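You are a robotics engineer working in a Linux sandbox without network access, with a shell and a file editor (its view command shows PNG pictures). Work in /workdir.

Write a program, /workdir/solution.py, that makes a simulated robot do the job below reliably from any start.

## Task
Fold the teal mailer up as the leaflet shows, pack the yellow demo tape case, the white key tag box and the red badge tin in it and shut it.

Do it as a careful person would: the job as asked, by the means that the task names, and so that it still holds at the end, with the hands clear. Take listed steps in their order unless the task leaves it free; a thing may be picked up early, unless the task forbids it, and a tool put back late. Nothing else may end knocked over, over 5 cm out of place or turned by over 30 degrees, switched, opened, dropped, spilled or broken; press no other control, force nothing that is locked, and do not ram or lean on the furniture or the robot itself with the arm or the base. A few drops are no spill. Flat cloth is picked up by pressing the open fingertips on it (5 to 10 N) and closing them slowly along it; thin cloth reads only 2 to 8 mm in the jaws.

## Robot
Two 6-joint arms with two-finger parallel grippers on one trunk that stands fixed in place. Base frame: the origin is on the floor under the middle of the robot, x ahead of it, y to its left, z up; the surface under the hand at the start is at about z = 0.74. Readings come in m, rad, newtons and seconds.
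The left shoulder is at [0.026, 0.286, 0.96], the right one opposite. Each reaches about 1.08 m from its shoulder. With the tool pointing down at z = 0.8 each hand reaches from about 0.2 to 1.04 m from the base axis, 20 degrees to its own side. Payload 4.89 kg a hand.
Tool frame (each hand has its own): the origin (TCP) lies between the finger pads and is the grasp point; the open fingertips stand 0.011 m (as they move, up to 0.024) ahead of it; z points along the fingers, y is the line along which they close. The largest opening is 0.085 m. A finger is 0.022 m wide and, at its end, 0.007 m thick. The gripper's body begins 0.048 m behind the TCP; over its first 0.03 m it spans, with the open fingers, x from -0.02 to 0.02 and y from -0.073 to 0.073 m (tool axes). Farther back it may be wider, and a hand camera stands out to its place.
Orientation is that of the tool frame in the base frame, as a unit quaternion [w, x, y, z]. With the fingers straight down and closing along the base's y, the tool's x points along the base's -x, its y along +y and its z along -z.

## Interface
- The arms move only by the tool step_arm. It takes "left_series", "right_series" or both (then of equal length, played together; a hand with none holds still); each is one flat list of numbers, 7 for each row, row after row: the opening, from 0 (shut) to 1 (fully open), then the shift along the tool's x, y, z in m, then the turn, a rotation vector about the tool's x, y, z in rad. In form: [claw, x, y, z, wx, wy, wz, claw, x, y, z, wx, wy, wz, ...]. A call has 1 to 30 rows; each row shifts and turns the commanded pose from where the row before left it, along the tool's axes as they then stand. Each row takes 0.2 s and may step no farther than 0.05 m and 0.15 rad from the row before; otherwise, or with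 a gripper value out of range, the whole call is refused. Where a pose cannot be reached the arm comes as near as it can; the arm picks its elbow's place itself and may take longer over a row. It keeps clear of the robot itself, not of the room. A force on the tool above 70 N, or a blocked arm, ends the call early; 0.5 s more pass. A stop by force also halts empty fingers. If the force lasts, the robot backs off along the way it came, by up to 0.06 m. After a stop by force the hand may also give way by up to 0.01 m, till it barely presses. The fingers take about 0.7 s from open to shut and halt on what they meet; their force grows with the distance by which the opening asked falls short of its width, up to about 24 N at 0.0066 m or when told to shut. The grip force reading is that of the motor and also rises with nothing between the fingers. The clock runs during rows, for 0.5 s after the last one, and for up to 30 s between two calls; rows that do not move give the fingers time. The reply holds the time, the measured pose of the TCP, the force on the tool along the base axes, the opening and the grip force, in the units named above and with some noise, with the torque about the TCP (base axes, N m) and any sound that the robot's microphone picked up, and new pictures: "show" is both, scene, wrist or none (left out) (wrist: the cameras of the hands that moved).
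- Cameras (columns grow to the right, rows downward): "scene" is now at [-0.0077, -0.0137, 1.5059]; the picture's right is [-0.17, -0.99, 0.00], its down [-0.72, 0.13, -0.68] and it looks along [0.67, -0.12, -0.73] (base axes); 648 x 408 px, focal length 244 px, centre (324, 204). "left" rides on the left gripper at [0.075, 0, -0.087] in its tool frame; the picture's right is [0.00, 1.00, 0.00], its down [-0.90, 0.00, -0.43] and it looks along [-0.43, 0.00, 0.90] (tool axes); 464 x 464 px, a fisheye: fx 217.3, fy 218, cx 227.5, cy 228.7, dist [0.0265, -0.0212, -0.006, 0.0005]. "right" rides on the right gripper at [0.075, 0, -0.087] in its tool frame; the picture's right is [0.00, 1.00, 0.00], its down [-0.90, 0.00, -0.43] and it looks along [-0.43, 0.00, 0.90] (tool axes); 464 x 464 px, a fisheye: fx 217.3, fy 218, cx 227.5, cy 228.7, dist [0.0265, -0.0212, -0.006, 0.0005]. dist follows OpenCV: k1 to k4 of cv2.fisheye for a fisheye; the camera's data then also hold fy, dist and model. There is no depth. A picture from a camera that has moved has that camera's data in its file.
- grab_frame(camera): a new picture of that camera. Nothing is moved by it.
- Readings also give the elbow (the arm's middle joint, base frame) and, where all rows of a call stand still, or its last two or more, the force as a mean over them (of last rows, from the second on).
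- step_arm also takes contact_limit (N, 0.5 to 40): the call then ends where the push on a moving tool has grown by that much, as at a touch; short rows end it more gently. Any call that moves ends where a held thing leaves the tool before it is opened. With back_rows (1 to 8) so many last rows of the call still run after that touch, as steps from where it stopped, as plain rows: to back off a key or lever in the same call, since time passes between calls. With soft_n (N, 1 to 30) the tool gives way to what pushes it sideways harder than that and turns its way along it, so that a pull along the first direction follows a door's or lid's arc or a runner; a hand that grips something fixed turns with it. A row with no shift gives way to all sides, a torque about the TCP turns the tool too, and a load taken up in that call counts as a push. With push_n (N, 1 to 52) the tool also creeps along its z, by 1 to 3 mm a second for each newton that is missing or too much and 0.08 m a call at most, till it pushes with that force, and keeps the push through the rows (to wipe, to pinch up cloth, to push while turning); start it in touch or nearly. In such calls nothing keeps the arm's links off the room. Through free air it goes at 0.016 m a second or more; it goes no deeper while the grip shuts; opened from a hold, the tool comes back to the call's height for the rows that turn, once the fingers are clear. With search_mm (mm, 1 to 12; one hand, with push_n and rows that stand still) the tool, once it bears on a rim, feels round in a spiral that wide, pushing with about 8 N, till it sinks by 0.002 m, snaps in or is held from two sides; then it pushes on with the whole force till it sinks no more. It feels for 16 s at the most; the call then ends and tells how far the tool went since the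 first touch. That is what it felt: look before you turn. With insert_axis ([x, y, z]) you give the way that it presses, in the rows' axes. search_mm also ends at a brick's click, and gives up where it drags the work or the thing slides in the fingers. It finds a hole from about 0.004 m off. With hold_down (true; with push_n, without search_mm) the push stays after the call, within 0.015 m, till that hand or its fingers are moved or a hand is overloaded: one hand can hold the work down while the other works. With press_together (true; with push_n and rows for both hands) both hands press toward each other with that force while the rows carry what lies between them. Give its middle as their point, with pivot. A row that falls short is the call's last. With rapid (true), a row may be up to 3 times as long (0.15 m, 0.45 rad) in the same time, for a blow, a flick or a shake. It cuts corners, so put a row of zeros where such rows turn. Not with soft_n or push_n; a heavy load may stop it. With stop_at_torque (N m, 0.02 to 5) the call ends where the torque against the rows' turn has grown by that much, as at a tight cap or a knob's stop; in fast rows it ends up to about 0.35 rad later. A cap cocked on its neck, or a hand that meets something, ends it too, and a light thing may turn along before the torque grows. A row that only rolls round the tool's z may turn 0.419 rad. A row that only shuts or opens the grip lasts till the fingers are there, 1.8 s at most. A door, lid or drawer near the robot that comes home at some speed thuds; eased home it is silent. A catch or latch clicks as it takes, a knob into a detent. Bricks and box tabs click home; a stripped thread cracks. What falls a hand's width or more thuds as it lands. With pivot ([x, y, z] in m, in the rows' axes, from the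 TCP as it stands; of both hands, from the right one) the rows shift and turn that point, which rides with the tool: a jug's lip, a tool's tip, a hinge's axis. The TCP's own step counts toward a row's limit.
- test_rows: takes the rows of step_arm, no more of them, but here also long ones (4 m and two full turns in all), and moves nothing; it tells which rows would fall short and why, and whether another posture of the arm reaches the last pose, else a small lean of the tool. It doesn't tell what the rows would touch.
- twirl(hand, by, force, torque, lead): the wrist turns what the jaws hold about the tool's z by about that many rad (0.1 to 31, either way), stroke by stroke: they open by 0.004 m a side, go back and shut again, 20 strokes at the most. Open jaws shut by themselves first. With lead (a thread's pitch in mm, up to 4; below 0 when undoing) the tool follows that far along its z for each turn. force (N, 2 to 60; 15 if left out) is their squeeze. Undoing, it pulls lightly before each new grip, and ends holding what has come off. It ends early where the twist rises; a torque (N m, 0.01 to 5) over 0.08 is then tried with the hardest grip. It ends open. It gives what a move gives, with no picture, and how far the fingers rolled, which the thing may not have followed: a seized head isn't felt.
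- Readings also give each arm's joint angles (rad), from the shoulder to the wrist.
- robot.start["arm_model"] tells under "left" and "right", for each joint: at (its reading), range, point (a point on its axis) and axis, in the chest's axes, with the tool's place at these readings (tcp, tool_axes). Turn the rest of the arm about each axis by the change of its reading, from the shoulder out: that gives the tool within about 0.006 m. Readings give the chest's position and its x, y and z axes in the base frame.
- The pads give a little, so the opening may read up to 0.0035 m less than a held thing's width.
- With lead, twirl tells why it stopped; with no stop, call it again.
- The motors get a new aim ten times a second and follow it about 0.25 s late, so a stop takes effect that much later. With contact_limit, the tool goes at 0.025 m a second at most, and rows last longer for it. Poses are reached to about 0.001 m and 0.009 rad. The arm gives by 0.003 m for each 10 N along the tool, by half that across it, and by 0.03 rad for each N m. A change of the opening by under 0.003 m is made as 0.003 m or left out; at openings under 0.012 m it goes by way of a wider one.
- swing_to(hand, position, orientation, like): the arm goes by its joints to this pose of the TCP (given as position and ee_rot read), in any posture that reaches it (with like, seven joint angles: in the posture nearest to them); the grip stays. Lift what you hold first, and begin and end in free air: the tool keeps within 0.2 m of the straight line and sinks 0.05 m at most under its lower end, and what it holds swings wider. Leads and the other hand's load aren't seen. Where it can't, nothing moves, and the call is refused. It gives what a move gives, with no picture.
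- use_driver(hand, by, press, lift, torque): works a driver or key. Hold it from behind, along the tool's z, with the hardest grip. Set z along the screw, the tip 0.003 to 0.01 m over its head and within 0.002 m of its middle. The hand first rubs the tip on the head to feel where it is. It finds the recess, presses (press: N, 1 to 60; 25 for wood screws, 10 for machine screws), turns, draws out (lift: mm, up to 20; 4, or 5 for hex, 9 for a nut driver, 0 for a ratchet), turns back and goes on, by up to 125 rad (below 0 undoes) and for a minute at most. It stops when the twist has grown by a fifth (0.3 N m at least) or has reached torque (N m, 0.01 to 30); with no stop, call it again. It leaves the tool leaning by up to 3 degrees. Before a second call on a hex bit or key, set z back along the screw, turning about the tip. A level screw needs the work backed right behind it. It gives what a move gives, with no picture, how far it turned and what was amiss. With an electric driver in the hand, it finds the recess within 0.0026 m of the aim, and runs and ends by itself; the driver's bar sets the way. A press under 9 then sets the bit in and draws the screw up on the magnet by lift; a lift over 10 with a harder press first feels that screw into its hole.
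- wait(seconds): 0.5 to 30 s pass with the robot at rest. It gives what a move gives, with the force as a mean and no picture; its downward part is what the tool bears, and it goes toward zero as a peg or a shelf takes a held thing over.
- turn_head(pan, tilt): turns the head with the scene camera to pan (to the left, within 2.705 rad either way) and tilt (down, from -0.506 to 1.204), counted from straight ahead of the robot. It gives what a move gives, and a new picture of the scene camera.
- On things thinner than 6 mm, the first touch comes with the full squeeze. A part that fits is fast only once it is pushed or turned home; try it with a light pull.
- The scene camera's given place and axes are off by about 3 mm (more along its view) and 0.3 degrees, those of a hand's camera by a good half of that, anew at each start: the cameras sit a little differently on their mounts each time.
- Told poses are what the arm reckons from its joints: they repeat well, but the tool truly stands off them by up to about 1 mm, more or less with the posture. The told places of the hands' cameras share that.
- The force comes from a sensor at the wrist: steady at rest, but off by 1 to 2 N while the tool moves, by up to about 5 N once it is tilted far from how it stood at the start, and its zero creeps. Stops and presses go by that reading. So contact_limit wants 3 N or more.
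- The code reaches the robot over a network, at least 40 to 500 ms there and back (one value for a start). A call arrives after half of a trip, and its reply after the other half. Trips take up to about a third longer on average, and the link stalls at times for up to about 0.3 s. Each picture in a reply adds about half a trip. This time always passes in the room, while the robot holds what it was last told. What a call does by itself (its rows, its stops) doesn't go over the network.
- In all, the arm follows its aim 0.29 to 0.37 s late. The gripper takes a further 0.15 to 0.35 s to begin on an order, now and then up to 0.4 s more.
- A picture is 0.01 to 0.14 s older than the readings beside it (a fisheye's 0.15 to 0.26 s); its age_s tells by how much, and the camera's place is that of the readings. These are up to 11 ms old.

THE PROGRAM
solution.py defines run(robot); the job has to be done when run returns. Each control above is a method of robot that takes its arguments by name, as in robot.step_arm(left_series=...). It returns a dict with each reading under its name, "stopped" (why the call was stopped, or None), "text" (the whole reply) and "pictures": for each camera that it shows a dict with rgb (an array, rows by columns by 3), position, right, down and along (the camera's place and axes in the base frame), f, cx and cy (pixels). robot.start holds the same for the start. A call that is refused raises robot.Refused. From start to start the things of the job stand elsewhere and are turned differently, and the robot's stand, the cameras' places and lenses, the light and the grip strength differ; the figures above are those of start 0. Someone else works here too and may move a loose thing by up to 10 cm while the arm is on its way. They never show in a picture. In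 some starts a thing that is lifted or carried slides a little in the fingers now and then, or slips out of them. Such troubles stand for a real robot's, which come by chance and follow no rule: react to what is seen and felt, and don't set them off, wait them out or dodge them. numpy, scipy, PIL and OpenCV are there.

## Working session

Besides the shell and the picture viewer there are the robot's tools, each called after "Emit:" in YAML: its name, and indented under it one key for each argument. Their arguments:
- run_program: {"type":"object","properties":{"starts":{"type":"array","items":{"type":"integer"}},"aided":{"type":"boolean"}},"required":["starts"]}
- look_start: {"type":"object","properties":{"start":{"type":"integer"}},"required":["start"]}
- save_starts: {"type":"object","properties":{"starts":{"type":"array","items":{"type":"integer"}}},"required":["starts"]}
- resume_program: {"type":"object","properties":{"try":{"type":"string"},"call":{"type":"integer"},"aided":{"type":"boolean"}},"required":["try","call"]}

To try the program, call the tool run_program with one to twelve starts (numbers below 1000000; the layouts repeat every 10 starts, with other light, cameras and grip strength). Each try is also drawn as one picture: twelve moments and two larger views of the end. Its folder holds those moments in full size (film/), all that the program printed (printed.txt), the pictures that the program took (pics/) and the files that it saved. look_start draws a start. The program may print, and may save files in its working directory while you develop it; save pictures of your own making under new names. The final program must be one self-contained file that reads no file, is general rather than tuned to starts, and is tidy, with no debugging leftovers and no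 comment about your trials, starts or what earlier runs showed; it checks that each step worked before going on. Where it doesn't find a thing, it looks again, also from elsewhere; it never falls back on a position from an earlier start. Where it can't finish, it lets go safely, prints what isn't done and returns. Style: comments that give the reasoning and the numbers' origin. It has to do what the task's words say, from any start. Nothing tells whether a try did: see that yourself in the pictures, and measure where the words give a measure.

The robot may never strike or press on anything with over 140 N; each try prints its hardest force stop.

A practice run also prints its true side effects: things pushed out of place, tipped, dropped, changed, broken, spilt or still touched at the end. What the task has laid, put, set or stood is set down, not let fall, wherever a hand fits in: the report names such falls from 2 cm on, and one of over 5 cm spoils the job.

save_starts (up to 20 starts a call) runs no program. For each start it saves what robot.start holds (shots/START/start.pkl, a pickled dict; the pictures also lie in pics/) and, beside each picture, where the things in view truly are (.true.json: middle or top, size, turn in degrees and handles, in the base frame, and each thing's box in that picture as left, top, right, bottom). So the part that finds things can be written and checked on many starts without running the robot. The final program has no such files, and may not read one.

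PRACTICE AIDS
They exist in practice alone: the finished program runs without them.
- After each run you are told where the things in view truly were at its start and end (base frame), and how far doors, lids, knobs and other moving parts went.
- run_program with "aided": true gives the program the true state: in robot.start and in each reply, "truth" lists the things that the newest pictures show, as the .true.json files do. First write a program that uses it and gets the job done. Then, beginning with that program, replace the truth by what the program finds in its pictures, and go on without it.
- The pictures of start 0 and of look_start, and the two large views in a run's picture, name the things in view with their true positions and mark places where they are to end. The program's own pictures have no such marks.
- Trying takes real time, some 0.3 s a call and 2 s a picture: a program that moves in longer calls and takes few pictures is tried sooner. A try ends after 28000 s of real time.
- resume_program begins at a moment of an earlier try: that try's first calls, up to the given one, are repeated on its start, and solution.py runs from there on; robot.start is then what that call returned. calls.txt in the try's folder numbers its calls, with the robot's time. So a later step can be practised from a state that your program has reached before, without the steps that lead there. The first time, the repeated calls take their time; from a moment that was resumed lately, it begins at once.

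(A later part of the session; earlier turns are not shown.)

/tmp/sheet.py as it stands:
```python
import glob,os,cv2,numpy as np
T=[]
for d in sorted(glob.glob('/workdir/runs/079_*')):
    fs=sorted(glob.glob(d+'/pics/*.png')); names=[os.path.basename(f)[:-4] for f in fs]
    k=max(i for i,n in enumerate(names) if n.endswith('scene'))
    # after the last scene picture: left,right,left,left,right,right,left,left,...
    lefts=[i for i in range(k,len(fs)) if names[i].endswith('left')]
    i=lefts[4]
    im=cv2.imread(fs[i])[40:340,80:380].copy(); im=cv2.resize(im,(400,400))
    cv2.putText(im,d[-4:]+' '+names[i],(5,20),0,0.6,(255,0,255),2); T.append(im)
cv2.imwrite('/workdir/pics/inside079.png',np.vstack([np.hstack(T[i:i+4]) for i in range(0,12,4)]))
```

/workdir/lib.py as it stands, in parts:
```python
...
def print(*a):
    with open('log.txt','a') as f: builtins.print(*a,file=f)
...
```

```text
truly, parts that move: teal mailer right back ear turns from 90 (shut) to 0 (open) degrees: 0 at the start, -76.7 to 148.8 on the way, 89.5 at the end; teal mailer right outer wall turns from 90 (shut) to 0 (open) degrees: -0 at the start, -0 to 90.3 on the way, 89.6 at the end; teal mailer back wall turns from 90 (shut) to 0 (open) degrees: -0 at the start, -1.4 to 162 on the way, 90.6 at the end; teal mailer right wall top turns from 90 (shut) to 0 (open) degrees: 0 at the start, -1.2 to 99.5 on the way, 92.4 at the end; teal mailer right inner wall turns from 90 (shut) to 0 (open) degrees: 0 at the start, 0 to 99.2 on the way, 87 at the end; teal mailer right lid wing turns from 90 (shut) to 0 (open) degrees: 0 at the start, 0 to 154.2 on the way, 90.1 at the end; teal mailer left back ear turns from 90 (shut) to 0 (open) degrees: 0 at the start, -76.7 to 147.7 on the way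, 89.5 at the end; teal mailer left outer wall turns from 90 (shut) to 0 (open) degrees: -0 at the start, -0 to 90.3 on the way, 89.6 at the end
The mailer is folded, packed and shut.

start 53743: the program ran to its end; ended at 931 s after 414 calls; force stops 0; side effects: none; picture: runs/080_start53743/film.png
truly, at the start (base frame, m): teal mailer middle [0.672, -0.256, 0.741], turned -108.0 degrees; yellow demo tape case middle [0.733, 0.123, 0.783], turned -89.0 degrees; teal mailer inside top [0.676, -0.257, 0.743], turned -108.0 degrees; white key tag box middle [0.554, 0.165, 0.757], turned -14.0 degrees; red badge tin middle [0.653, 0.122, 0.758], turned -89.0 degrees; red patch plug middle [0.762, 0.308, 0.754], turned -90.0 degrees; green patch plug middle [0.762, 0.268, 0.754], turned -90.0 degrees; blue patch plug middle [0.762, 0.348, 0.754], turned -90.0 degrees; yellow patch plug middle [0.762, 0.228, 0.754], turned -90.0 degrees; orange patch plug middle [0.762, 0.388, 0.754], turned -90.0 degrees; purple patch plug middle [0.762, 0.428, 0.754], turned -90.0 degrees; teal mailer right front ear middle [0.547, -0.338, 0.741], turned to -0.0 degrees (shut 90.0, open 0.0); teal mailer front wall middle [0.582, -0.227, 0.741], turned to 0.0 degrees (shut 90.0, open 0.0); order board middle [0.643, 0.121, 0.744], turned -89.0 degrees; red patch lead middle [0.895, 0.308, 0.752]; green patch lead middle [0.895, 0.268, 0.752]
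truly, at the end (base frame, m): teal mailer left wall top middle [0.691, -0.117, 0.812], turned to 91.4 degrees (shut 90.0, open 0.0); teal mailer right wall top middle [0.693, -0.297, 0.813], turned to 88.6 degrees (shut 90.0, open 0.0); teal mailer left outer wall middle [0.691, -0.113, 0.777], turned to 89.6 degrees (shut 90.0, open 0.0); teal mailer left lid wing middle [0.692, -0.125, 0.787], turned to 90.4 degrees (shut 90.0, open 0.0); teal mailer right outer wall middle [0.693, -0.3, 0.777], turned to 89.6 degrees (shut 90.0, open 0.0); teal mailer right lid wing middle [0.694, -0.289, 0.787], turned to 90.3 degrees (shut 90.0, open 0.0); order board middle [0.643, 0.121, 0.744], turned -89.0 degrees; teal mailer lid middle [0.693, -0.207, 0.813], turned to 88.8 degrees (shut 90.0, open 0.0); teal mailer back wall middle [0.751, -0.206, 0.777], turned to 90.5 degrees (shut 90.0, open 0.0); blue t-shirt middle [0.877, -0.623, 0.774], its own corners (two of the hem, then the upper outer ends) [[0.877, -0.692, 0.742], [0.877, -0.636, 0.741], [0.971, -0.596, 0.741], [0.795, -0.683, 0.745]], the middle of its top edge [0.882, -0.532, 0.741], 21% lying open; yellow patch plug middle [0.762, 0.228, 0.754], turned -90.0 degrees; teal mailer tuck flap middle [0.636, -0.207, 0.782], turned to 90.9 degrees (shut 90.0, open 0.0); teal mailer front wall middle [0.633, -0.207, 0.777], turned to 89.5 degrees (shut 90.0, open 0.0); green patch plug middle [0.762, 0.268, 0.754], turned -90.0 degrees; yellow patch lead middle [0.895, 0.228, 0.752]; red patch plug middle [0.762, 0.308, 0.754], turned -90.0 degrees
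truly, parts that move: teal mailer right front ear turns from 90 (shut) to 0 (open) degrees: -0 at the start, -25.4 to 165.6 on the way, 89.6 at the end; teal mailer front wall turns from 90 (shut) to 0 (open) degrees: 0 at the start, -2.4 to 147.3 on the way, 89.5 at the end; teal mailer left back ear turns from 90 (shut) to 0 (open) degrees: 0 at the start, -77.2 to 148.1 on the way, 89.6 at the end; teal mailer left outer wall turns from 90 (shut) to 0 (open) degrees: -0 at the start, -0 to 90.3 on the way, 89.6 at the end; teal mailer left wall top turns from 90 (shut) to 0 (open) degrees: 0 at the start, -0.9 to 99.6 on the way, 91.4 at the end; teal mailer back wall turns from 90 (shut) to 0 (open) degrees: -0 at the start, -1 to 162.1 on the way, 90.5 at the end; teal mailer left inner wall turns from 90 (shut) to 0 (open) degrees: 0 at the start, 0 to 109.5 on the way, 88 at the end; teal mailer left lid wing turns from 90 (shut) to 0 (open) degrees: 0 at the start, 0 to 154.3 on the way, 90.4 at the end
The mailer is folded, packed and shut.

start 64854: the program ran to its end; ended at 998 s after 436 calls; force stops 0; side effects: none; picture: runs/080_start64854/film.png
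truly, at the start (base frame, m): teal mailer middle [0.774, -0.175, 0.741], turned -131.0 degrees; yellow demo tape case middle [0.89, 0.125, 0.783], turned -90.0 degrees; teal mailer inside top [0.777, -0.177, 0.743], turned -131.0 degrees; white key tag box middle [0.689, 0.08, 0.757], turned -114.0 degrees; red badge tin middle [0.81, 0.125, 0.758], turned -90.0 degrees; teal mailer right inner wall middle [0.638, -0.329, 0.741], turned to 0.0 degrees (shut 90.0, open 0.0); teal mailer right wall top middle [0.663, -0.301, 0.741], turned to 0.0 degrees (shut 90.0, open 0.0); teal mailer right front ear middle [0.628, -0.2, 0.741], turned to -0.0 degrees (shut 90.0, open 0.0); teal mailer right outer wall middle [0.689, -0.271, 0.741], turned to -0.0 degrees (shut 90.0, open 0.0); teal mailer right back ear middle [0.767, -0.323, 0.741], turned to 0.0 degrees (shut 90.0, open 0.0); teal mailer front wall middle [0.704, -0.112, 0.741], turned to 0.0 degrees (shut 90.0, open 0.0); red patch plug middle [0.912, 0.308, 0.754], turned -90.0 degrees; blue patch plug middle [0.912, 0.348, 0.754], turned -90.0 degrees; order board middle [0.8, 0.125, 0.744], turned -90.0 degrees; green patch plug middle [0.912, 0.268, 0.754], turned -90.0 degrees; orange patch plug middle [0.912, 0.388, 0.754], turned -90.0 degrees
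truly, at the end (base frame, m): teal mailer left wall top middle [0.708, -0.11, 0.812], turned to 91.3 degrees (shut 90.0, open 0.0); teal mailer right wall top middle [0.708, -0.291, 0.812], turned to 92.2 degrees (shut 90.0, open 0.0); teal mailer left outer wall middle [0.708, -0.107, 0.777], turned to 89.6 degrees (shut 90.0, open 0.0); teal mailer right outer wall middle [0.708, -0.294, 0.777], turned to 89.6 degrees (shut 90.0, open 0.0); teal mailer left lid wing middle [0.709, -0.119, 0.787], turned to 89.7 degrees (shut 90.0, open 0.0); teal mailer right lid wing middle [0.708, -0.283, 0.787], turned to 89.8 degrees (shut 90.0, open 0.0); order board middle [0.8, 0.125, 0.744], turned -90.0 degrees; teal mailer right inner wall middle [0.708, -0.287, 0.777], turned to 87.3 degrees (shut 90.0, open 0.0); teal mailer lid middle [0.709, -0.201, 0.813], turned to 88.6 degrees (shut 90.0, open 0.0); teal mailer back wall middle [0.767, -0.201, 0.777], turned to 90.7 degrees (shut 90.0, open 0.0); teal mailer tuck flap middle [0.652, -0.2, 0.782], turned to 91.0 degrees (shut 90.0, open 0.0); teal mailer front wall middle [0.649, -0.2, 0.777], turned to 89.4 degrees (shut 90.0, open 0.0); yellow patch plug middle [0.912, 0.228, 0.754], turned -90.0 degrees; green patch plug middle [0.912, 0.268, 0.754], turned -90.0 degrees; red patch plug middle [0.912, 0.308, 0.754], turned -90.0 degrees; blue t-shirt middle [1.027, -0.623, 0.774], its own corners (two of the hem, then the upper outer ends) [[1.027, -0.692, 0.742], [1.027, -0.636, 0.741], [1.121, -0.596, 0.741], [0.945, -0.683, 0.745]], the middle of its top edge [1.032, -0.532, 0.741], 21% lying open
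truly, parts that move: teal mailer right inner wall turns from 90 (shut) to 0 (open) degrees: 0 at the start, 0 to 101.2 on the way, 87.3 at the end; teal mailer right wall top turns from 90 (shut) to 0 (open) degrees: 0 at the start, -1.2 to 99.6 on the way, 92.2 at the end; teal mailer right front ear turns from 90 (shut) to 0 (open) degrees: -0 at the start, -21.4 to 167.8 on the way, 89.5 at the end; teal mailer right outer wall turns from 90 (shut) to 0 (open) degrees: -0 at the start, -0.1 to 90.3 on the way, 89.6 at the end; teal mailer right back ear turns from 90 (shut) to 0 (open) degrees: 0 at the start, -76 to 145.6 on the way, 89.5 at the end; teal mailer front wall turns from 90 (shut) to 0 (open) degrees: 0 at the start, -2.5 to 145.8 on the way, 89.4 at the end; teal mailer back wall turns from 90 (shut) to 0 (open) degrees: -0 at the start, -1.3 to 161.8 on the way, 90.7 at the end; teal mailer left outer wall turns from 90 (shut) to 0 (open) degrees: -0 at the start, -0 to 90.3 on the way, 89.6 at the end
The mailer is folded, packed and shut.

start 75965: the program ran to its end; ended at 799 s after 419 calls; force stops 0; side effects: none; picture: runs/080_start75965/film.png
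truly, at the start (base frame, m): teal mailer middle [0.738, -0.207, 0.741], turned -96.0 degrees; yellow demo tape case middle [0.89, 0.125, 0.783], turned -90.0 degrees; teal mailer inside top [0.742, -0.208, 0.743], turned -96.0 degrees; white key tag box middle [0.689, 0.133, 0.757], turned 85.0 degrees; red badge tin middle [0.81, 0.125, 0.758], turned -90.0 degrees; teal mailer front wall middle [0.644, -0.198, 0.741], turned to 0.0 degrees (shut 90.0, open 0.0); teal mailer right front ear middle [0.633, -0.313, 0.741], turned to -0.0 degrees (shut 90.0, open 0.0); teal mailer right outer wall middle [0.724, -0.336, 0.741], turned to -0.0 degrees (shut 90.0, open 0.0); teal mailer left front ear middle [0.657, -0.082, 0.741], turned to -0.0 degrees (shut 90.0, open 0.0); teal mailer right wall top middle [0.72, -0.374, 0.741], turned to 0.0 degrees (shut 90.0, open 0.0); teal mailer right inner wall middle [0.716, -0.412, 0.741], turned to 0.0 degrees (shut 90.0, open 0.0); teal mailer left outer wall middle [0.751, -0.079, 0.741], turned to -0.0 degrees (shut 90.0, open 0.0); teal mailer back wall middle [0.832, -0.217, 0.741], turned to -0.0 degrees (shut 90.0, open 0.0); teal mailer right back ear middle [0.818, -0.333, 0.741], turned to 0.0 degrees (shut 90.0, open 0.0); teal mailer left wall top middle [0.755, -0.04, 0.741], turned to 0.0 degrees (shut 90.0, open 0.0); teal mailer left back ear middle [0.843, -0.101, 0.741], turned to 0.0 degrees (shut 90.0, open 0.0)
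truly, at the end (base frame, m): teal mailer left wall top middle [0.71, -0.114, 0.812], turned to 92.4 degrees (shut 90.0, open 0.0); teal mailer right wall top middle [0.709, -0.295, 0.812], turned to 92.7 degrees (shut 90.0, open 0.0); teal mailer left outer wall middle [0.71, -0.111, 0.777], turned to 89.6 degrees (shut 90.0, open 0.0); teal mailer left lid wing middle [0.711, -0.122, 0.787], turned to 89.2 degrees (shut 90.0, open 0.0); teal mailer right outer wall middle [0.709, -0.298, 0.777], turned to 89.6 degrees (shut 90.0, open 0.0); teal mailer right lid wing middle [0.71, -0.287, 0.787], turned to 89.1 degrees (shut 90.0, open 0.0); order board middle [0.8, 0.125, 0.744], turned -90.0 degrees; teal mailer lid middle [0.711, -0.204, 0.813], turned to 88.8 degrees (shut 90.0, open 0.0); teal mailer back wall middle [0.769, -0.205, 0.777], turned to 90.5 degrees (shut 90.0, open 0.0); teal mailer tuck flap middle [0.654, -0.204, 0.782], turned to 90.8 degrees (shut 90.0, open 0.0); teal mailer front wall middle [0.651, -0.204, 0.777], turned to 89.6 degrees (shut 90.0, open 0.0); yellow patch plug middle [0.912, 0.228, 0.754], turned -90.0 degrees; green patch plug middle [0.912, 0.268, 0.754], turned -90.0 degrees; blue t-shirt middle [1.027, -0.623, 0.774], its own corners (two of the hem, then the upper outer ends) [[1.027, -0.692, 0.742], [1.027, -0.636, 0.741], [1.121, -0.596, 0.741], [0.945, -0.683, 0.745]], the middle of its top edge [1.032, -0.532, 0.741], 21% lying open; red patch plug middle [0.912, 0.308, 0.754], turned -90.0 degrees; yellow patch lead middle [1.045, 0.228, 0.752]
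truly, parts that move: teal mailer front wall turns from 90 (shut) to 0 (open) degrees: 0 at the start, -2.6 to 146.9 on the way, 89.6 at the end; teal mailer right front ear turns from 90 (shut) to 0 (open) degrees: -0 at the start, -24.4 to 165.3 on the way, 89.5 at the end; teal mailer right outer wall turns from 90 (shut) to 0 (open) degrees: -0 at the start, -0 to 90.3 on the way, 89.6 at the end; teal mailer left front ear turns from 90 (shut) to 0 (open) degrees: -0 at the start, -24.4 to 165.6 on the way, 90 at the end; teal mailer right wall top turns from 90 (shut) to 0 (open) degrees: 0 at the start, -1.1 to 99.7 on the way, 92.7 at the end; teal mailer right inner wall turns from 90 (shut) to 0 (open) degrees: 0 at the start, 0 to 99.2 on the way, 86.7 at the end; teal mailer left outer wall turns from 90 (shut) to 0 (open) degrees: -0 at the start, -0 to 90.3 on the way, 89.6 at the end; teal mailer back wall turns from 90 (shut) to 0 (open) degrees: -0 at the start, -1.2 to 161.9 on the way, 90.5 at the end
The mailer is folded, packed and shut.

start 86076: the program ran to its end; ended at 822 s after 436 calls; force stops 0; side effects: none; picture: runs/080_start86076/film.png
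truly, at the start (base frame, m): teal mailer middle [0.582, -0.121, 0.741], turned -76.0 degrees; yellow demo tape case middle [0.74, 0.225, 0.783], turned -90.0 degrees; teal mailer inside top [0.586, -0.12, 0.743], turned -76.0 degrees; white key tag box middle [0.547, 0.192, 0.757], turned -73.0 degrees; red badge tin middle [0.66, 0.225, 0.758], turned -90.0 degrees; teal mailer front wall middle [0.49, -0.143, 0.741], turned to 0.0 degrees (shut 90.0, open 0.0); teal mailer right front ear middle [0.52, -0.256, 0.741], turned to -0.0 degrees (shut 90.0, open 0.0); teal mailer right outer wall middle [0.613, -0.246, 0.741], turned to -0.0 degrees (shut 90.0, open 0.0); teal mailer right wall top middle [0.622, -0.284, 0.741], turned to 0.0 degrees (shut 90.0, open 0.0); teal mailer left front ear middle [0.463, -0.03, 0.741], turned to -0.0 degrees (shut 90.0, open 0.0); teal mailer back wall middle [0.674, -0.098, 0.741], turned to -0.0 degrees (shut 90.0, open 0.0); teal mailer right back ear middle [0.7, -0.211, 0.741], turned to 0.0 degrees (shut 90.0, open 0.0); teal mailer left outer wall middle [0.551, 0.004, 0.741], turned to -0.0 degrees (shut 90.0, open 0.0); teal mailer right inner wall middle [0.632, -0.321, 0.741], turned to 0.0 degrees (shut 90.0, open 0.0); teal mailer left wall top middle [0.541, 0.042, 0.741], turned to 0.0 degrees (shut 90.0, open 0.0); yellow patch plug middle [0.762, 0.328, 0.754], turned -90.0 degrees
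truly, at the end (base frame, m): teal mailer right wall top middle [0.701, -0.207, 0.812], turned to 91.3 degrees (shut 90.0, open 0.0); teal mailer left wall top middle [0.69, -0.027, 0.812], turned to 91.6 degrees (shut 90.0, open 0.0); teal mailer right outer wall middle [0.702, -0.21, 0.777], turned to 89.6 degrees (shut 90.0, open 0.0); teal mailer right lid wing middle [0.701, -0.198, 0.787], turned to 90.5 degrees (shut 90.0, open 0.0); teal mailer left outer wall middle [0.69, -0.023, 0.777], turned to 89.6 degrees (shut 90.0, open 0.0); teal mailer left lid wing middle [0.691, -0.036, 0.787], turned to 91.7 degrees (shut 90.0, open 0.0); order board middle [0.65, 0.224, 0.744], turned -90.0 degrees; teal mailer lid middle [0.697, -0.117, 0.813], turned to 88.7 degrees (shut 90.0, open 0.0); blue t-shirt middle [0.877, -0.523, 0.774], its own corners (two of the hem, then the upper outer ends) [[0.877, -0.592, 0.742], [0.877, -0.536, 0.741], [0.971, -0.496, 0.741], [0.795, -0.583, 0.745]], the middle of its top edge [0.882, -0.432, 0.741], 21% lying open; teal mailer back wall middle [0.754, -0.113, 0.777], turned to 90.5 degrees (shut 90.0, open 0.0); yellow patch plug middle [0.762, 0.328, 0.754], turned -90.0 degrees; teal mailer tuck flap middle [0.64, -0.12, 0.782], turned to 90.9 degrees (shut 90.0, open 0.0); teal mailer front wall middle [0.637, -0.12, 0.777], turned to 89.5 degrees (shut 90.0, open 0.0); green patch plug middle [0.762, 0.368, 0.754], turned -90.0 degrees; yellow patch lead middle [0.895, 0.328, 0.752]; red patch plug middle [0.762, 0.408, 0.754], turned -90.0 degrees
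truly, parts that move: teal mailer front wall turns from 90 (shut) to 0 (open) degrees: 0 at the start, -2.6 to 148.4 on the way, 89.5 at the end; teal mailer right front ear turns from 90 (shut) to 0 (open) degrees: -0 at the start, -27.8 to 163.6 on the way, 89.5 at the end; teal mailer right outer wall turns from 90 (shut) to 0 (open) degrees: -0 at the start, -0 to 90.3 on the way, 89.6 at the end; teal mailer right wall top turns from 90 (shut) to 0 (open) degrees: 0 at the start, -1.1 to 99.7 on the way, 91.3 at the end; teal mailer left front ear turns from 90 (shut) to 0 (open) degrees: -0 at the start, -27.8 to 170.2 on the way, 90 at the end; teal mailer back wall turns from 90 (shut) to 0 (open) degrees: -0 at the start, -1 to 161.9 on the way, 90.5 at the end; teal mailer right back ear turns from 90 (shut) to 0 (open) degrees: 0 at the start, -76.3 to 148.8 on the way, 89.6 at the end; teal mailer left outer wall turns from 90 (shut) to 0 (open) degrees: -0 at the start, -0 to 90.3 on the way, 89.6 at the end
The mailer is folded, packed and shut.

start 97187: the program ran to its end; ended at 857 s after 409 calls; force stops 0; side effects: none; picture: runs/080_start97187/film.png
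truly, at the start (base frame, m): teal mailer middle [0.726, -0.141, 0.741], turned -103.0 degrees; yellow demo tape case middle [0.89, 0.175, 0.783], turned -90.0 degrees; teal mailer inside top [0.73, -0.142, 0.743], turned -103.0 degrees; white key tag box middle [0.68, 0.166, 0.757], turned 101.0 degrees; red badge tin middle [0.81, 0.175, 0.758], turned -90.0 degrees; teal mailer right front ear middle [0.609, -0.234, 0.741], turned to -0.0 degrees (shut 90.0, open 0.0); teal mailer right outer wall middle [0.697, -0.267, 0.741], turned to -0.0 degrees (shut 90.0, open 0.0); teal mailer right wall top middle [0.688, -0.305, 0.741], turned to 0.0 degrees (shut 90.0, open 0.0); teal mailer front wall middle [0.634, -0.12, 0.741], turned to 0.0 degrees (shut 90.0, open 0.0); teal mailer right inner wall middle [0.68, -0.342, 0.741], turned to 0.0 degrees (shut 90.0, open 0.0); teal mailer right back ear middle [0.791, -0.276, 0.741], turned to 0.0 degrees (shut 90.0, open 0.0); teal mailer back wall middle [0.818, -0.163, 0.741], turned to -0.0 degrees (shut 90.0, open 0.0); teal mailer left front ear middle [0.661, -0.007, 0.741], turned to -0.0 degrees (shut 90.0, open 0.0); teal mailer left outer wall middle [0.755, -0.016, 0.741], turned to -0.0 degrees (shut 90.0, open 0.0); teal mailer right lid wing middle [0.884, -0.289, 0.741], turned to 0.0 degrees (shut 90.0, open 0.0); teal mailer left back ear middle [0.843, -0.049, 0.741], turned to 0.0 degrees (shut 90.0, open 0.0)
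truly, at the end (base frame, m): teal mailer right wall top middle [0.708, -0.26, 0.812], turned to 92.2 degrees (shut 90.0, open 0.0); teal mailer left wall top middle [0.707, -0.079, 0.812], turned to 91.8 degrees (shut 90.0, open 0.0); teal mailer right outer wall middle [0.708, -0.263, 0.777], turned to 89.6 degrees (shut 90.0, open 0.0); teal mailer left outer wall middle [0.707, -0.076, 0.777], turned to 89.6 degrees (shut 90.0, open 0.0); teal mailer right lid wing middle [0.709, -0.252, 0.787], turned to 89.1 degrees (shut 90.0, open 0.0); teal mailer left lid wing middle [0.708, -0.087, 0.787], turned to 89.8 degrees (shut 90.0, open 0.0); order board middle [0.8, 0.175, 0.744], turned -90.0 degrees; teal mailer lid middle [0.709, -0.169, 0.813], turned to 88.8 degrees (shut 90.0, open 0.0); teal mailer back wall middle [0.767, -0.169, 0.777], turned to 90.4 degrees (shut 90.0, open 0.0); teal mailer tuck flap middle [0.652, -0.17, 0.782], turned to 90.8 degrees (shut 90.0, open 0.0); teal mailer front wall middle [0.649, -0.17, 0.777], turned to 89.6 degrees (shut 90.0, open 0.0); yellow patch plug middle [0.912, 0.278, 0.754], turned -90.0 degrees; green patch plug middle [0.912, 0.318, 0.754], turned -90.0 degrees; blue t-shirt middle [1.027, -0.573, 0.774], its own corners (two of the hem, then the upper outer ends) [[1.027, -0.642, 0.742], [1.027, -0.586, 0.741], [1.121, -0.546, 0.741], [0.945, -0.633, 0.745]], the middle of its top edge [1.032, -0.482, 0.741], 21% lying open; red patch plug middle [0.912, 0.358, 0.754], turned -90.0 degrees; yellow patch lead middle [1.045, 0.278, 0.752]
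truly, parts that move: teal mailer right front ear turns from 90 (shut) to 0 (open) degrees: -0 at the start, -17.3 to 164.9 on the way, 89.5 at the end; teal mailer right outer wall turns from 90 (shut) to 0 (open) degrees: -0 at the start, -0 to 90.3 on the way, 89.6 at the end; teal mailer right wall top turns from 90 (shut) to 0 (open) degrees: 0 at the start, -1.1 to 99.6 on the way, 92.2 at the end; teal mailer front wall turns from 90 (shut) to 0 (open) degrees: 0 at the start, -2.3 to 144.2 on the way, 89.6 at the end; teal mailer right inner wall turns from 90 (shut) to 0 (open) degrees: 0 at the start, 0 to 109.7 on the way, 87.3 at the end; teal mailer right back ear turns from 90 (shut) to 0 (open) degrees: 0 at the start, -76.2 to 148.1 on the way, 89.5 at the end; teal mailer back wall turns from 90 (shut) to 0 (open) degrees: -0 at the start, -1.1 to 161.8 on the way, 90.4 at the end; teal mailer left front ear turns from 90 (shut) to 0 (open) degrees: -0 at the start, -17.3 to 165.9 on the way, 90 at the end
The mailer is folded, packed and shut.

start 108298: the program ran to its end; ended at 818 s after 411 calls; force stops 0; side effects: none; picture: runs/080_start108298/film.png
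truly, at the start (base frame, m): teal mailer middle [0.663, -0.054, 0.741], turned -106.0 degrees; yellow demo tape case middle [0.79, 0.275, 0.783], turned -90.0 degrees; teal mailer inside top [0.667, -0.055, 0.743], turned -106.0 degrees; white key tag box middle [0.599, 0.318, 0.757], turned -57.0 degrees; red badge tin middle [0.71, 0.275, 0.758], turned -90.0 degrees; teal mailer front wall middle [0.573, -0.027, 0.741], turned to 0.0 degrees (shut 90.0, open 0.0); teal mailer right front ear middle [0.541, -0.139, 0.741], turned to -0.0 degrees (shut 90.0, open 0.0); order board middle [0.7, 0.275, 0.744], turned -90.0 degrees; teal mailer right outer wall middle [0.627, -0.178, 0.741], turned to -0.0 degrees (shut 90.0, open 0.0); teal mailer right wall top middle [0.617, -0.215, 0.741], turned to 0.0 degrees (shut 90.0, open 0.0); teal mailer left front ear middle [0.606, 0.084, 0.741], turned to -0.0 degrees (shut 90.0, open 0.0); teal mailer right inner wall middle [0.606, -0.252, 0.741], turned to 0.0 degrees (shut 90.0, open 0.0); teal mailer back wall middle [0.754, -0.08, 0.741], turned to -0.0 degrees (shut 90.0, open 0.0); teal mailer right back ear middle [0.72, -0.191, 0.741], turned to 0.0 degrees (shut 90.0, open 0.0); teal mailer left outer wall middle [0.699, 0.07, 0.741], turned to -0.0 degrees (shut 90.0, open 0.0); yellow patch plug middle [0.812, 0.378, 0.754], turned -90.0 degrees
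truly, at the end (base frame, m): teal mailer left wall top middle [0.693, 0.017, 0.812], turned to 91.9 degrees (shut 90.0, open 0.0); teal mailer right wall top middle [0.692, -0.163, 0.812], turned to 91.5 degrees (shut 90.0, open 0.0); teal mailer left outer wall middle [0.693, 0.02, 0.777], turned to 89.6 degrees (shut 90.0, open 0.0); teal mailer left lid wing middle [0.693, 0.009, 0.787], turned to 89.9 degrees (shut 90.0, open 0.0); teal mailer right outer wall middle [0.692, -0.167, 0.777], turned to 89.6 degrees (shut 90.0, open 0.0); teal mailer right lid wing middle [0.692, -0.155, 0.787], turned to 89.7 degrees (shut 90.0, open 0.0); order board middle [0.7, 0.275, 0.744], turned -90.0 degrees; teal mailer lid middle [0.693, -0.073, 0.813], turned to 88.8 degrees (shut 90.0, open 0.0); teal mailer back wall middle [0.751, -0.074, 0.777], turned to 90.5 degrees (shut 90.0, open 0.0); teal mailer tuck flap middle [0.636, -0.073, 0.782], turned to 90.8 degrees (shut 90.0, open 0.0); yellow patch plug middle [0.812, 0.378, 0.754], turned -90.0 degrees; blue t-shirt middle [0.927, -0.473, 0.774], its own corners (two of the hem, then the upper outer ends) [[0.927, -0.542, 0.742], [0.927, -0.486, 0.741], [1.021, -0.446, 0.741], [0.845, -0.533, 0.745]], the middle of its top edge [0.932, -0.382, 0.741], 21% lying open; teal mailer front wall middle [0.633, -0.073, 0.777], turned to 89.6 degrees (shut 90.0, open 0.0); green patch plug middle [0.812, 0.418, 0.754], turned -90.0 degrees; yellow patch lead middle [0.945, 0.378, 0.752]; red patch plug middle [0.812, 0.458, 0.754], turned -90.0 degrees
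truly, parts that move: teal mailer front wall turns from 90 (shut) to 0 (open) degrees: 0 at the start, -2.3 to 146.8 on the way, 89.6 at the end; teal mailer right front ear turns from 90 (shut) to 0 (open) degrees: -0 at the start, -24.2 to 164.4 on the way, 89.5 at the end; teal mailer right outer wall turns from 90 (shut) to 0 (open) degrees: -0 at the start, -0 to 90.3 on the way, 89.6 at the end; teal mailer right wall top turns from 90 (shut) to 0 (open) degrees: 0 at the start, -1.2 to 99.6 on the way, 91.5 at the end; teal mailer left front ear turns from 90 (shut) to 0 (open) degrees: -0 at the start, -24.2 to 166.3 on the way, 90 at the end; teal mailer right inner wall turns from 90 (shut) to 0 (open) degrees: 0 at the start, 0 to 109.9 on the way, 87.9 at the end; teal mailer back wall turns from 90 (shut) to 0 (open) degrees: -0 at the start, -1.1 to 161.9 on the way, 90.5 at the end; teal mailer right back ear turns from 90 (shut) to 0 (open) degrees: 0 at the start, -76.4 to 148.3 on the way, 89.5 at the end
The mailer is folded, packed and shut.

start 119309: the program ran to its end; ended at 824 s after 411 calls; force stops 0; side effects: none; picture: runs/080_start119309/film.png
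truly, at the start (base frame, m): teal mailer middle [0.707, -0.2, 0.741], turned -78.0 degrees; yellow demo tape case middle [0.875, 0.123, 0.783], turned -89.0 degrees; teal mailer inside top [0.711, -0.199, 0.743], turned -78.0 degrees; white key tag box middle [0.69, 0.075, 0.757], turned 152.0 degrees; red badge tin middle [0.795, 0.121, 0.758], turned -89.0 degrees; teal mailer right front ear middle [0.639, -0.333, 0.741], turned to -0.0 degrees (shut 90.0, open 0.0); teal mailer front wall middle [0.615, -0.219, 0.741], turned to -0.0 degrees (shut 90.0, open 0.0); teal mailer left inner wall middle [0.666, 0.002, 0.741], turned to 0.0 degrees (shut 90.0, open 0.0); order board middle [0.785, 0.121, 0.744], turned -89.0 degrees; teal mailer right outer wall middle [0.733, -0.326, 0.741], turned to -0.0 degrees (shut 90.0, open 0.0); teal mailer right wall top middle [0.74, -0.364, 0.741], turned to 0.0 degrees (shut 90.0, open 0.0); teal mailer left wall top middle [0.673, -0.035, 0.741], turned to 0.0 degrees (shut 90.0, open 0.0); teal mailer right inner wall middle [0.748, -0.402, 0.741], turned to 0.0 degrees (shut 90.0, open 0.0); teal mailer left outer wall middle [0.681, -0.074, 0.741], turned to -0.0 degrees (shut 90.0, open 0.0); teal mailer left front ear middle [0.592, -0.104, 0.741], turned to -0.0 degrees (shut 90.0, open 0.0); teal mailer left back ear middle [0.775, -0.067, 0.741], turned to 0.0 degrees (shut 90.0, open 0.0)
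truly, at the end (base frame, m): teal mailer left wall top middle [0.711, -0.11, 0.813], turned to 89.9 degrees (shut 90.0, open 0.0); teal mailer right wall top middle [0.71, -0.291, 0.812], turned to 91.7 degrees (shut 90.0, open 0.0); teal mailer left outer wall middle [0.711, -0.107, 0.777], turned to 89.6 degrees (shut 90.0, open 0.0); order board middle [0.785, 0.121, 0.744], turned -89.0 degrees; teal mailer left lid wing middle [0.711, -0.118, 0.787], turned to 89.3 degrees (shut 90.0, open 0.0); teal mailer right outer wall middle [0.71, -0.294, 0.777], turned to 89.6 degrees (shut 90.0, open 0.0); teal mailer right lid wing middle [0.71, -0.283, 0.787], turned to 89.6 degrees (shut 90.0, open 0.0); teal mailer lid middle [0.711, -0.201, 0.813], turned to 88.7 degrees (shut 90.0, open 0.0); teal mailer back wall middle [0.769, -0.201, 0.777], turned to 90.6 degrees (shut 90.0, open 0.0); teal mailer tuck flap middle [0.654, -0.2, 0.782], turned to 91.0 degrees (shut 90.0, open 0.0); teal mailer front wall middle [0.651, -0.2, 0.777], turned to 89.4 degrees (shut 90.0, open 0.0); yellow patch plug middle [0.912, 0.228, 0.754], turned -90.0 degrees; green patch plug middle [0.912, 0.268, 0.754], turned -90.0 degrees; blue t-shirt middle [1.027, -0.623, 0.774], its own corners (two of the hem, then the upper outer ends) [[1.027, -0.692, 0.742], [1.027, -0.636, 0.741], [1.121, -0.596, 0.741], [0.945, -0.683, 0.745]], the middle of its top edge [1.032, -0.532, 0.741], 21% lying open; red patch plug middle [0.912, 0.308, 0.754], turned -90.0 degrees; yellow patch lead middle [1.045, 0.228, 0.752]
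truly, parts that move: teal mailer right front ear turns from 90 (shut) to 0 (open) degrees: -0 at the start, -19.6 to 164.2 on the way, 89.5 at the end; teal mailer front wall turns from 90 (shut) to 0 (open) degrees: -0 at the start, -2.5 to 145.1 on the way, 89.4 at the end; teal mailer left inner wall turns from 90 (shut) to 0 (open) degrees: 0 at the start, 0 to 110.1 on the way, 89.5 at the end; teal mailer right outer wall turns from 90 (shut) to 0 (open) degrees: -0 at the start, -0 to 90.3 on the way, 89.6 at the end; teal mailer right wall top turns from 90 (shut) to 0 (open) degrees: 0 at the start, -1.2 to 99.2 on the way, 91.7 at the end; teal mailer left wall top turns from 90 (shut) to 0 (open) degrees: 0 at the start, -0.9 to 99.6 on the way, 89.9 at the end; teal mailer right inner wall turns from 90 (shut) to 0 (open) degrees: 0 at the start, 0 to 100 on the way, 87.7 at the end; teal mailer left outer wall turns from 90 (shut) to 0 (open) degrees: -0 at the start, -0 to 90.3 on the way, 89.6 at the end
The mailer is folded, packed and shut.

start 220413: the program ran to its end; ended at 880 s after 422 calls; force stops 0; side effects: none; picture: runs/080_start220413/film.png
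truly, at the start (base frame, m): teal mailer middle [0.672, -0.256, 0.741], turned -108.0 degrees; yellow demo tape case middle [0.733, 0.123, 0.783], turned -89.0 degrees; teal mailer inside top [0.676, -0.257, 0.743], turned -108.0 degrees; white key tag box middle [0.554, 0.165, 0.757], turned -14.0 degrees; red badge tin middle [0.653, 0.122, 0.758], turned -89.0 degrees; teal mailer right outer wall middle [0.632, -0.379, 0.741], turned to -0.0 degrees (shut 90.0, open 0.0); teal mailer right wall top middle [0.62, -0.416, 0.741], turned to 0.0 degrees (shut 90.0, open 0.0); teal mailer right back ear middle [0.724, -0.395, 0.741], turned to 0.0 degrees (shut 90.0, open 0.0); teal mailer right front ear middle [0.547, -0.338, 0.741], turned to -0.0 degrees (shut 90.0, open 0.0); teal mailer back wall middle [0.762, -0.285, 0.741], turned to -0.0 degrees (shut 90.0, open 0.0); teal mailer front wall middle [0.582, -0.227, 0.741], turned to 0.0 degrees (shut 90.0, open 0.0); teal mailer right inner wall middle [0.608, -0.452, 0.741], turned to 0.0 degrees (shut 90.0, open 0.0); order board middle [0.643, 0.121, 0.744], turned -89.0 degrees; teal mailer right lid wing middle [0.817, -0.417, 0.741], turned to 0.0 degrees (shut 90.0, open 0.0); teal mailer lid middle [0.85, -0.314, 0.741], turned to -0.0 degrees (shut 90.0, open 0.0); teal mailer left outer wall middle [0.712, -0.133, 0.741], turned to -0.0 degrees (shut 90.0, open 0.0)
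truly, at the end (base frame, m): teal mailer left wall top middle [0.697, -0.112, 0.812], turned to 91.1 degrees (shut 90.0, open 0.0); teal mailer right wall top middle [0.695, -0.292, 0.812], turned to 92.6 degrees (shut 90.0, open 0.0); teal mailer left outer wall middle [0.697, -0.108, 0.777], turned to 89.6 degrees (shut 90.0, open 0.0); teal mailer right outer wall middle [0.695, -0.295, 0.777], turned to 89.6 degrees (shut 90.0, open 0.0); teal mailer left lid wing middle [0.697, -0.12, 0.787], turned to 91.1 degrees (shut 90.0, open 0.0); teal mailer right lid wing middle [0.695, -0.284, 0.787], turned to 89.4 degrees (shut 90.0, open 0.0); order board middle [0.643, 0.121, 0.744], turned -89.0 degrees; teal mailer lid middle [0.697, -0.202, 0.813], turned to 88.9 degrees (shut 90.0, open 0.0); teal mailer back wall middle [0.754, -0.202, 0.777], turned to 90.4 degrees (shut 90.0, open 0.0); yellow patch plug middle [0.762, 0.228, 0.754], turned -90.0 degrees; blue t-shirt middle [0.877, -0.623, 0.774], its own corners (two of the hem, then the upper outer ends) [[0.877, -0.692, 0.742], [0.877, -0.636, 0.741], [0.971, -0.596, 0.741], [0.795, -0.683, 0.745]], the middle of its top edge [0.882, -0.532, 0.741], 21% lying open; teal mailer tuck flap middle [0.64, -0.201, 0.782], turned to 90.8 degrees (shut 90.0, open 0.0); teal mailer front wall middle [0.636, -0.201, 0.777], turned to 89.7 degrees (shut 90.0, open 0.0); green patch plug middle [0.762, 0.268, 0.754], turned -90.0 degrees; yellow patch lead middle [0.895, 0.228, 0.752]; green patch lead middle [0.895, 0.268, 0.752]
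truly, parts that move: teal mailer right outer wall turns from 90 (shut) to 0 (open) degrees: -0 at the start, -0 to 90.3 on the way, 89.6 at the end; teal mailer right wall top turns from 90 (shut) to 0 (open) degrees: 0 at the start, -1.3 to 99.6 on the way, 92.6 at the end; teal mailer right back ear turns from 90 (shut) to 0 (open) degrees: 0 at the start, -76.1 to 148.1 on the way, 89.5 at the end; teal mailer right front ear turns from 90 (shut) to 0 (open) degrees: -0 at the start, -28 to 167 on the way, 89.5 at the end; teal mailer back wall turns from 90 (shut) to 0 (open) degrees: -0 at the start, -1.1 to 161.8 on the way, 90.4 at the end; teal mailer front wall turns from 90 (shut) to 0 (open) degrees: 0 at the start, -2.5 to 148.6 on the way, 89.7 at the end; teal mailer right inner wall turns from 90 (shut) to 0 (open) degrees: 0 at the start, 0 to 99.5 on the way, 86.8 at the end; teal mailer right lid wing turns from 90 (shut) to 0 (open) degrees: 0 at the start, 0 to 153.3 on the way, 89.4 at the end
The mailer is folded, packed and shut.

start 331524: the program ran to its end; ended at 989 s after 438 calls; force stops 0; side effects: none; picture: runs/080_start331524/film.png
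truly, at the start (base frame, m): teal mailer middle [0.774, -0.175, 0.741], turned -131.0 degrees; yellow demo tape case middle [0.89, 0.125, 0.783], turned -90.0 degrees; teal mailer inside top [0.777, -0.177, 0.743], turned -131.0 degrees; white key tag box middle [0.689, 0.08, 0.757], turned -114.0 degrees; red badge tin middle [0.81, 0.125, 0.758], turned -90.0 degrees; teal mailer right front ear middle [0.628, -0.2, 0.741], turned to -0.0 degrees (shut 90.0, open 0.0); teal mailer right inner wall middle [0.638, -0.329, 0.741], turned to 0.0 degrees (shut 90.0, open 0.0); teal mailer right wall top middle [0.663, -0.301, 0.741], turned to 0.0 degrees (shut 90.0, open 0.0); teal mailer right outer wall middle [0.689, -0.271, 0.741], turned to -0.0 degrees (shut 90.0, open 0.0); teal mailer front wall middle [0.704, -0.112, 0.741], turned to 0.0 degrees (shut 90.0, open 0.0); teal mailer right back ear middle [0.767, -0.323, 0.741], turned to 0.0 degrees (shut 90.0, open 0.0); order board middle [0.8, 0.125, 0.744], turned -90.0 degrees; green patch plug middle [0.912, 0.268, 0.754], turned -90.0 degrees; red patch plug middle [0.912, 0.308, 0.754], turned -90.0 degrees; yellow patch plug middle [0.912, 0.228, 0.754], turned -90.0 degrees; blue patch plug middle [0.912, 0.348, 0.754], turned -90.0 degrees
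truly, at the end (base frame, m): teal mailer right wall top middle [0.704, -0.291, 0.812], turned to 91.4 degrees (shut 90.0, open 0.0); teal mailer left wall top middle [0.704, -0.111, 0.812], turned to 91.7 degrees (shut 90.0, open 0.0); teal mailer right outer wall middle [0.704, -0.294, 0.777], turned to 89.6 degrees (shut 90.0, open 0.0); teal mailer right lid wing middle [0.705, -0.283, 0.787], turned to 89.1 degrees (shut 90.0, open 0.0); teal mailer left outer wall middle [0.704, -0.107, 0.777], turned to 89.6 degrees (shut 90.0, open 0.0); teal mailer left lid wing middle [0.705, -0.118, 0.787], turned to 89.1 degrees (shut 90.0, open 0.0); order board middle [0.8, 0.125, 0.744], turned -90.0 degrees; teal mailer lid middle [0.705, -0.201, 0.813], turned to 89.1 degrees (shut 90.0, open 0.0); teal mailer back wall middle [0.763, -0.201, 0.777], turned to 90.2 degrees (shut 90.0, open 0.0); teal mailer tuck flap middle [0.648, -0.201, 0.782], turned to 90.5 degrees (shut 90.0, open 0.0); teal mailer front wall middle [0.645, -0.201, 0.777], turned to 89.8 degrees (shut 90.0, open 0.0); yellow patch plug middle [0.912, 0.228, 0.754], turned -90.0 degrees; green patch plug middle [0.912, 0.268, 0.754], turned -90.0 degrees; red patch plug middle [0.912, 0.308, 0.754], turned -90.0 degrees; blue t-shirt middle [1.027, -0.623, 0.774], its own corners (two of the hem, then the upper outer ends) [[1.027, -0.692, 0.742], [1.027, -0.636, 0.741], [1.121, -0.596, 0.741], [0.945, -0.683, 0.745]], the middle of its top edge [1.032, -0.532, 0.741], 21% lying open; yellow patch lead middle [1.045, 0.228, 0.752]
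truly, parts that move: teal mailer right front ear turns from 90 (shut) to 0 (open) degrees: -0 at the start, -20.1 to 163.5 on the way, 89.5 at the end; teal mailer right inner wall turns from 90 (shut) to 0 (open) degrees: 0 at the start, 0 to 109.5 on the way, 88 at the end; teal mailer right wall top turns from 90 (shut) to 0 (open) degrees: 0 at the start, -1.2 to 99.6 on the way, 91.4 at the end; teal mailer right outer wall turns from 90 (shut) to 0 (open) degrees: -0 at the start, -0 to 90.3 on the way, 89.6 at the end; teal mailer front wall turns from 90 (shut) to 0 (open) degrees: 0 at the start, -2.4 to 145.3 on the way, 89.8 at the end; teal mailer right back ear turns from 90 (shut) to 0 (open) degrees: 0 at the start, -76.7 to 150.1 on the way, 89.6 at the end; teal mailer back wall turns from 90 (shut) to 0 (open) degrees: -0 at the start, -1.3 to 162 on the way, 90.2 at the end; teal mailer left outer wall turns from 90 (shut) to 0 (open) degrees: -0 at the start, -0 to 90.3 on the way, 89.6 at the end
The mailer is folded, packed and shut.
```

```bash
cd /workdir; sed -i "s/runs\/079_\*/runs\/080_*/; s/inside079/inside080/; s/d\[-4:\]/d.split('start')[-1]/; s/(400,400)/(300,300)/" /tmp/sheet.py; python3 /tmp/sheet.py
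python3 - <<'E'
import glob,os
for d in sorted(glob.glob('/workdir/runs/079_*')+glob.glob('/workdir/runs/080_*')):
    n=[os.path.basename(f)[:-4] for f in sorted(glob.glob(d+'/pics/*.png'))]
    s=''.join(x.split('_')[1][0].upper() if 'scene' in x else x.split('_')[1][0] for x in n)
    print(d.split('start')[-1].ljust(7),' '.join(s.split('S')[2:]))
E
```

```text
1000    lrlrlrlrlrrrrlrlllllrrrlrl lrllrrllrl lrllrrllrl lrllrrllrlrlllrrrrlrllrlrlr
1001    rlrlrlrlrlrlrrrrlrlllllrrrlrl lrllrrllrl lrllrrllrl lrllrrllrlrlllrrrrlrllrlrlr
1002    lrlrlrlrlrrrrlrlllllrrrlrl lrllrrllrl lrllrrllrl lrllrrllrlrlllrrrrlrllrlrlr
1003    lrlrlrlrlrrrrlrlllllrrrlrl lrllrrllrl lrllrrllrl lrllrl lrllrrllrlrlllrrrrlrllrlrlr
1004    rlrlrlrlrlrlrlrlrlrrrrlrlllllrrrlrl lrllrrllrl lrlll lrllrrllrl lrllrrllrlrlllrrrrlrllrlrlr
1005    lrlrlrlrlrrrrlrlllllrrrlrl lrllrrllrl lrllrrllrl lrllrrllrlrlllrrrrlrllrlrlr
1006    lrlrlrlrlrrrrlrlllllrrrlrl lrllrrllrl lrllrrllrl lrllrrllrlrlllrrrrlrllrlrlr
1007    lrlrlrlrlrrrrlrlllllrrrlrl lrllrrllrl lrllrrllrl lrllrrllrlrlllrrrrlrllrlrlr
1008    lrlrlrlrlrrrrlrlllllrrrlrl lrllrrllrl lrllrrllrl lrllrrllrlrlllrrrrlrllrlrlr
1009    lrlrlrlrlrrrrlrlllllrrrlrl lrllrrllrl lrllrrllrl lrllrrllrlrlllrrrrlrllrlrlr
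1010    lrlrlrlrlrrrrlrlllllrrrlrl lrllrrllrl lrllrrllrl lrllrrllrlrlllrrrrlrllrlrlr
1011    rlrlrlrlrlrlrrrrlrlllllrrrlrl lrllrrllrl lrllrrllrl lrllrrllrlrlllrrrrlrllrlrlr
108298  lrlrlrlrlrrrrlrlllllrrrlrl lrllrrllrl lrllrrllrl lrllrrllrlrlllrrrrlrllrlrlr
119309  lrlrlrlrlrrrrlrlllllrrrlrl lrllrrllrl lrllrrllrl lrllrrllrlrlllrrrrlrllrlrlr
20410   lrlrlrlrlrrrrlrlllllrrrlrl lrllrrllrl lrllrrllrl lrllrrllrlrlllrrrrlrllrlrlr
220413  lrlrlrlrlrrrrlrllllllrrrlrl lrllrrllrl lrllrrllrl lrllrrllrlrlllrrrrlrllrlrlr
31521   rlrlrlrlrlrlrrrrlrlllllrrrlrl lrllrrllrl lrllrrllrl lrllrrllrlrlllrrrrlrllrlrlr
331524  rlrlrlrlrlrlrlrlrlrrrrlrlllllrrrlrl lrllrrllrl lrllrrllrl lrllrrllrlrlllrrrrlrllrlrlr
42632   lrlrlrlrlrrrrlrlllllrrrlrl lrllrrllrl lrllrrllrl lrllrrllrlrlllrrrrlrllrlrlr
53743   lrlrlrlrlrrrrlrlllllrrrlrl lrllrrllrl lrllrrllrl lrllrrllrlrlllrrrrlrllrlrlr
64854   rlrlrlrlrlrlrlrlrlrrrrlrlllllrrrlrl lrllrrllrl lrllrrllrl lrllrrllrlrlllrrrrlrllrlrlr
75965   lrlrlrlrlrrrrlrlllllrrrlrl lrllrrllrl lrllrrllrl lrllrrllrlrlllrrrrlrllrlrlr
86076   lrlrlrlrlrrrrlrlllllrrrlrl lrllrrllrl lrllrrllrl lrlll lrllrrllrlrlllrrrrlrllrlrlr
97187   lrlrlrlrlrrrrlrlllllrrrlrl lrllrrllrl lrllrrllrl lrllrrllrlrlllrrrrlrllrlrlr
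```

View /workdir/pics/inside080.png

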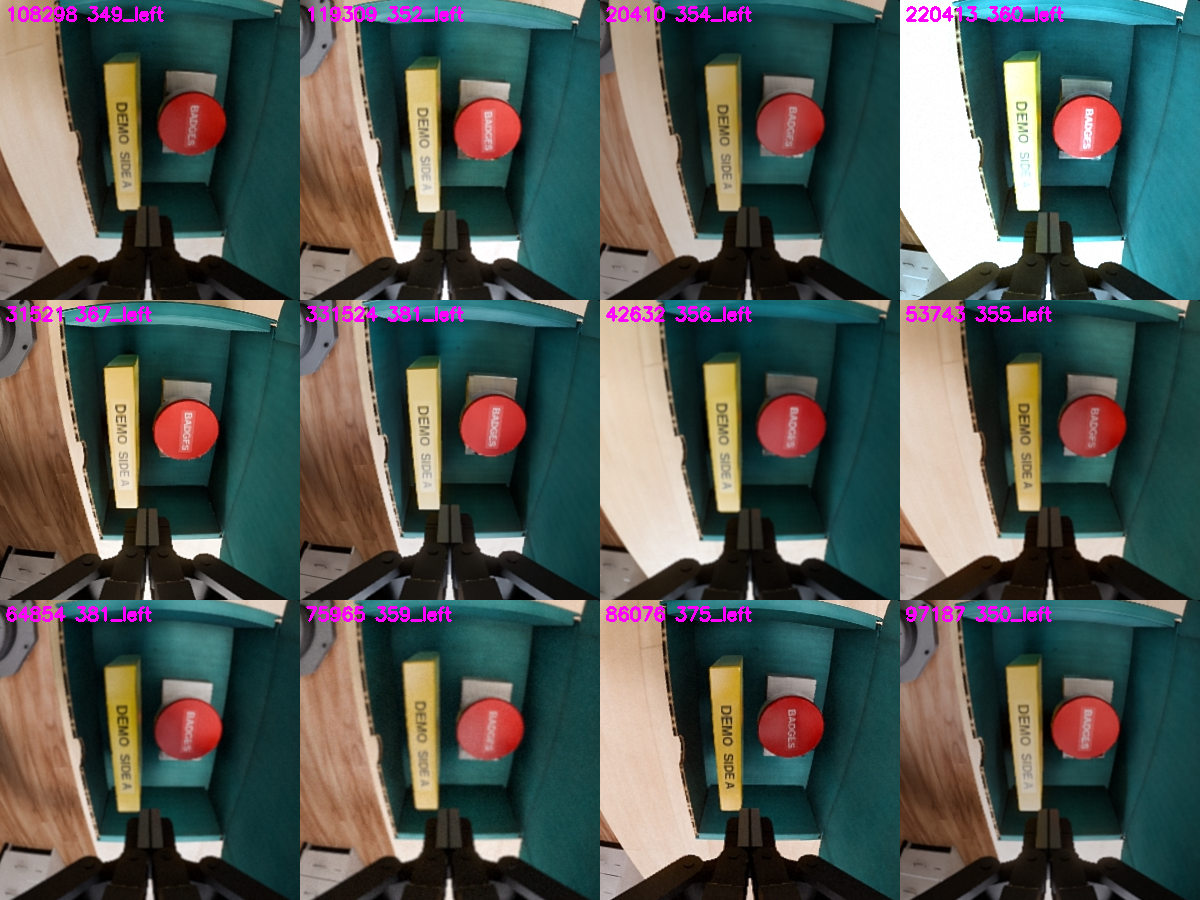

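```bash
cd /workdir; python3 - <<'E'
import glob,os,cv2,numpy as np
fs=sorted(glob.glob('/workdir/runs/080_start86076/pics/*.png'))
k=[i for i,f in enumerate(fs) if 'scene' in f][-2]
L=[f for f in fs[k:] if 'left' in f][:7]
T=[]
for f in [L[i] for i in (0,2,3,4,6)]:
    im=cv2.resize(cv2.imread(f),(320,320)); cv2.putText(im,os.path.basename(f),(5,20),0,0.6,(255,0,255),2); T.append(im)
cv2.imwrite('/workdir/pics/retry080.png',np.hstack(T))
E
sed -n 286,312p runs/080_start86076/calls.txt | tr '\n' ';'; echo; cmp solution.py runs/080_start86076/solution.py && echo unchanged; python3 -m py_compile solution.py && echo ok; grep -n -E "^import|^from|open\(|truth|pickle|imwrite|np\.load|np\.save" solution.py; grep -n "print(" solution.py; sed -n 1,20p solution.py
```

```text
286 559.0 s grab_frame;287 559.5 s test_rows;288 561.1 s step_arm;289 563.0 s step_arm;290 564.1 s wait;291 564.1 s grab_frame;292 566.2 s step_arm;293 568.0 s step_arm;294 570.0 s step_arm;295 571.5 s step_arm;296 573.1 s step_arm;297 574.1 s wait;298 574.1 s grab_frame;299 575.2 s turn_head;300 577.8 s step_arm;301 578.8 s wait;302 578.8 s grab_frame;303 580.5 s step_arm;304 581.5 s wait;305 581.6 s grab_frame;306 581.8 s test_rows;307 584.0 s step_arm;308 585.0 s wait;309 585.1 s grab_frame;310 585.6 s test_rows;311 587.2 s step_arm;312 589.1 s step_arm;
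unchanged
ok
10:import contextlib
11:import functools
12:import itertools
13:import re
14:from dataclasses import dataclass, replace
16:import cv2
17:import numpy as np
18:from scipy.spatial.transform import Rotation
1572:                print(f'The {hand.name} hand stays where it is: {trouble}.')
1582:            print(f'Could not {name}: {trouble}.')
1583:            print('Not done:', '; '.join(name for name, _ in steps[number:]))
1586:    print('The mailer is folded, packed and shut.')
"""Fold the teal mailer, pack the three things in it and shut it.

Lengths are in mm and angles in degrees. The mailer's frame has its origin on the table under the middle of
the base panel, u to the right, v toward the lid (away from the robot) and w up.

The plan follows the leaflet. A flat panel cannot be pinched off the table, so the blank is first drawn to the
table's near edge, where a finger gets under it. Folded card springs back, so each crease is overbent and held
for a while. The mailer weighs next to nothing: one hand holds it while the other folds.
"""
import contextlib
import functools
import itertools
import re
from dataclasses import dataclass, replace

import cv2
import numpy as np
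from scipy.spatial.transform import Rotation
```

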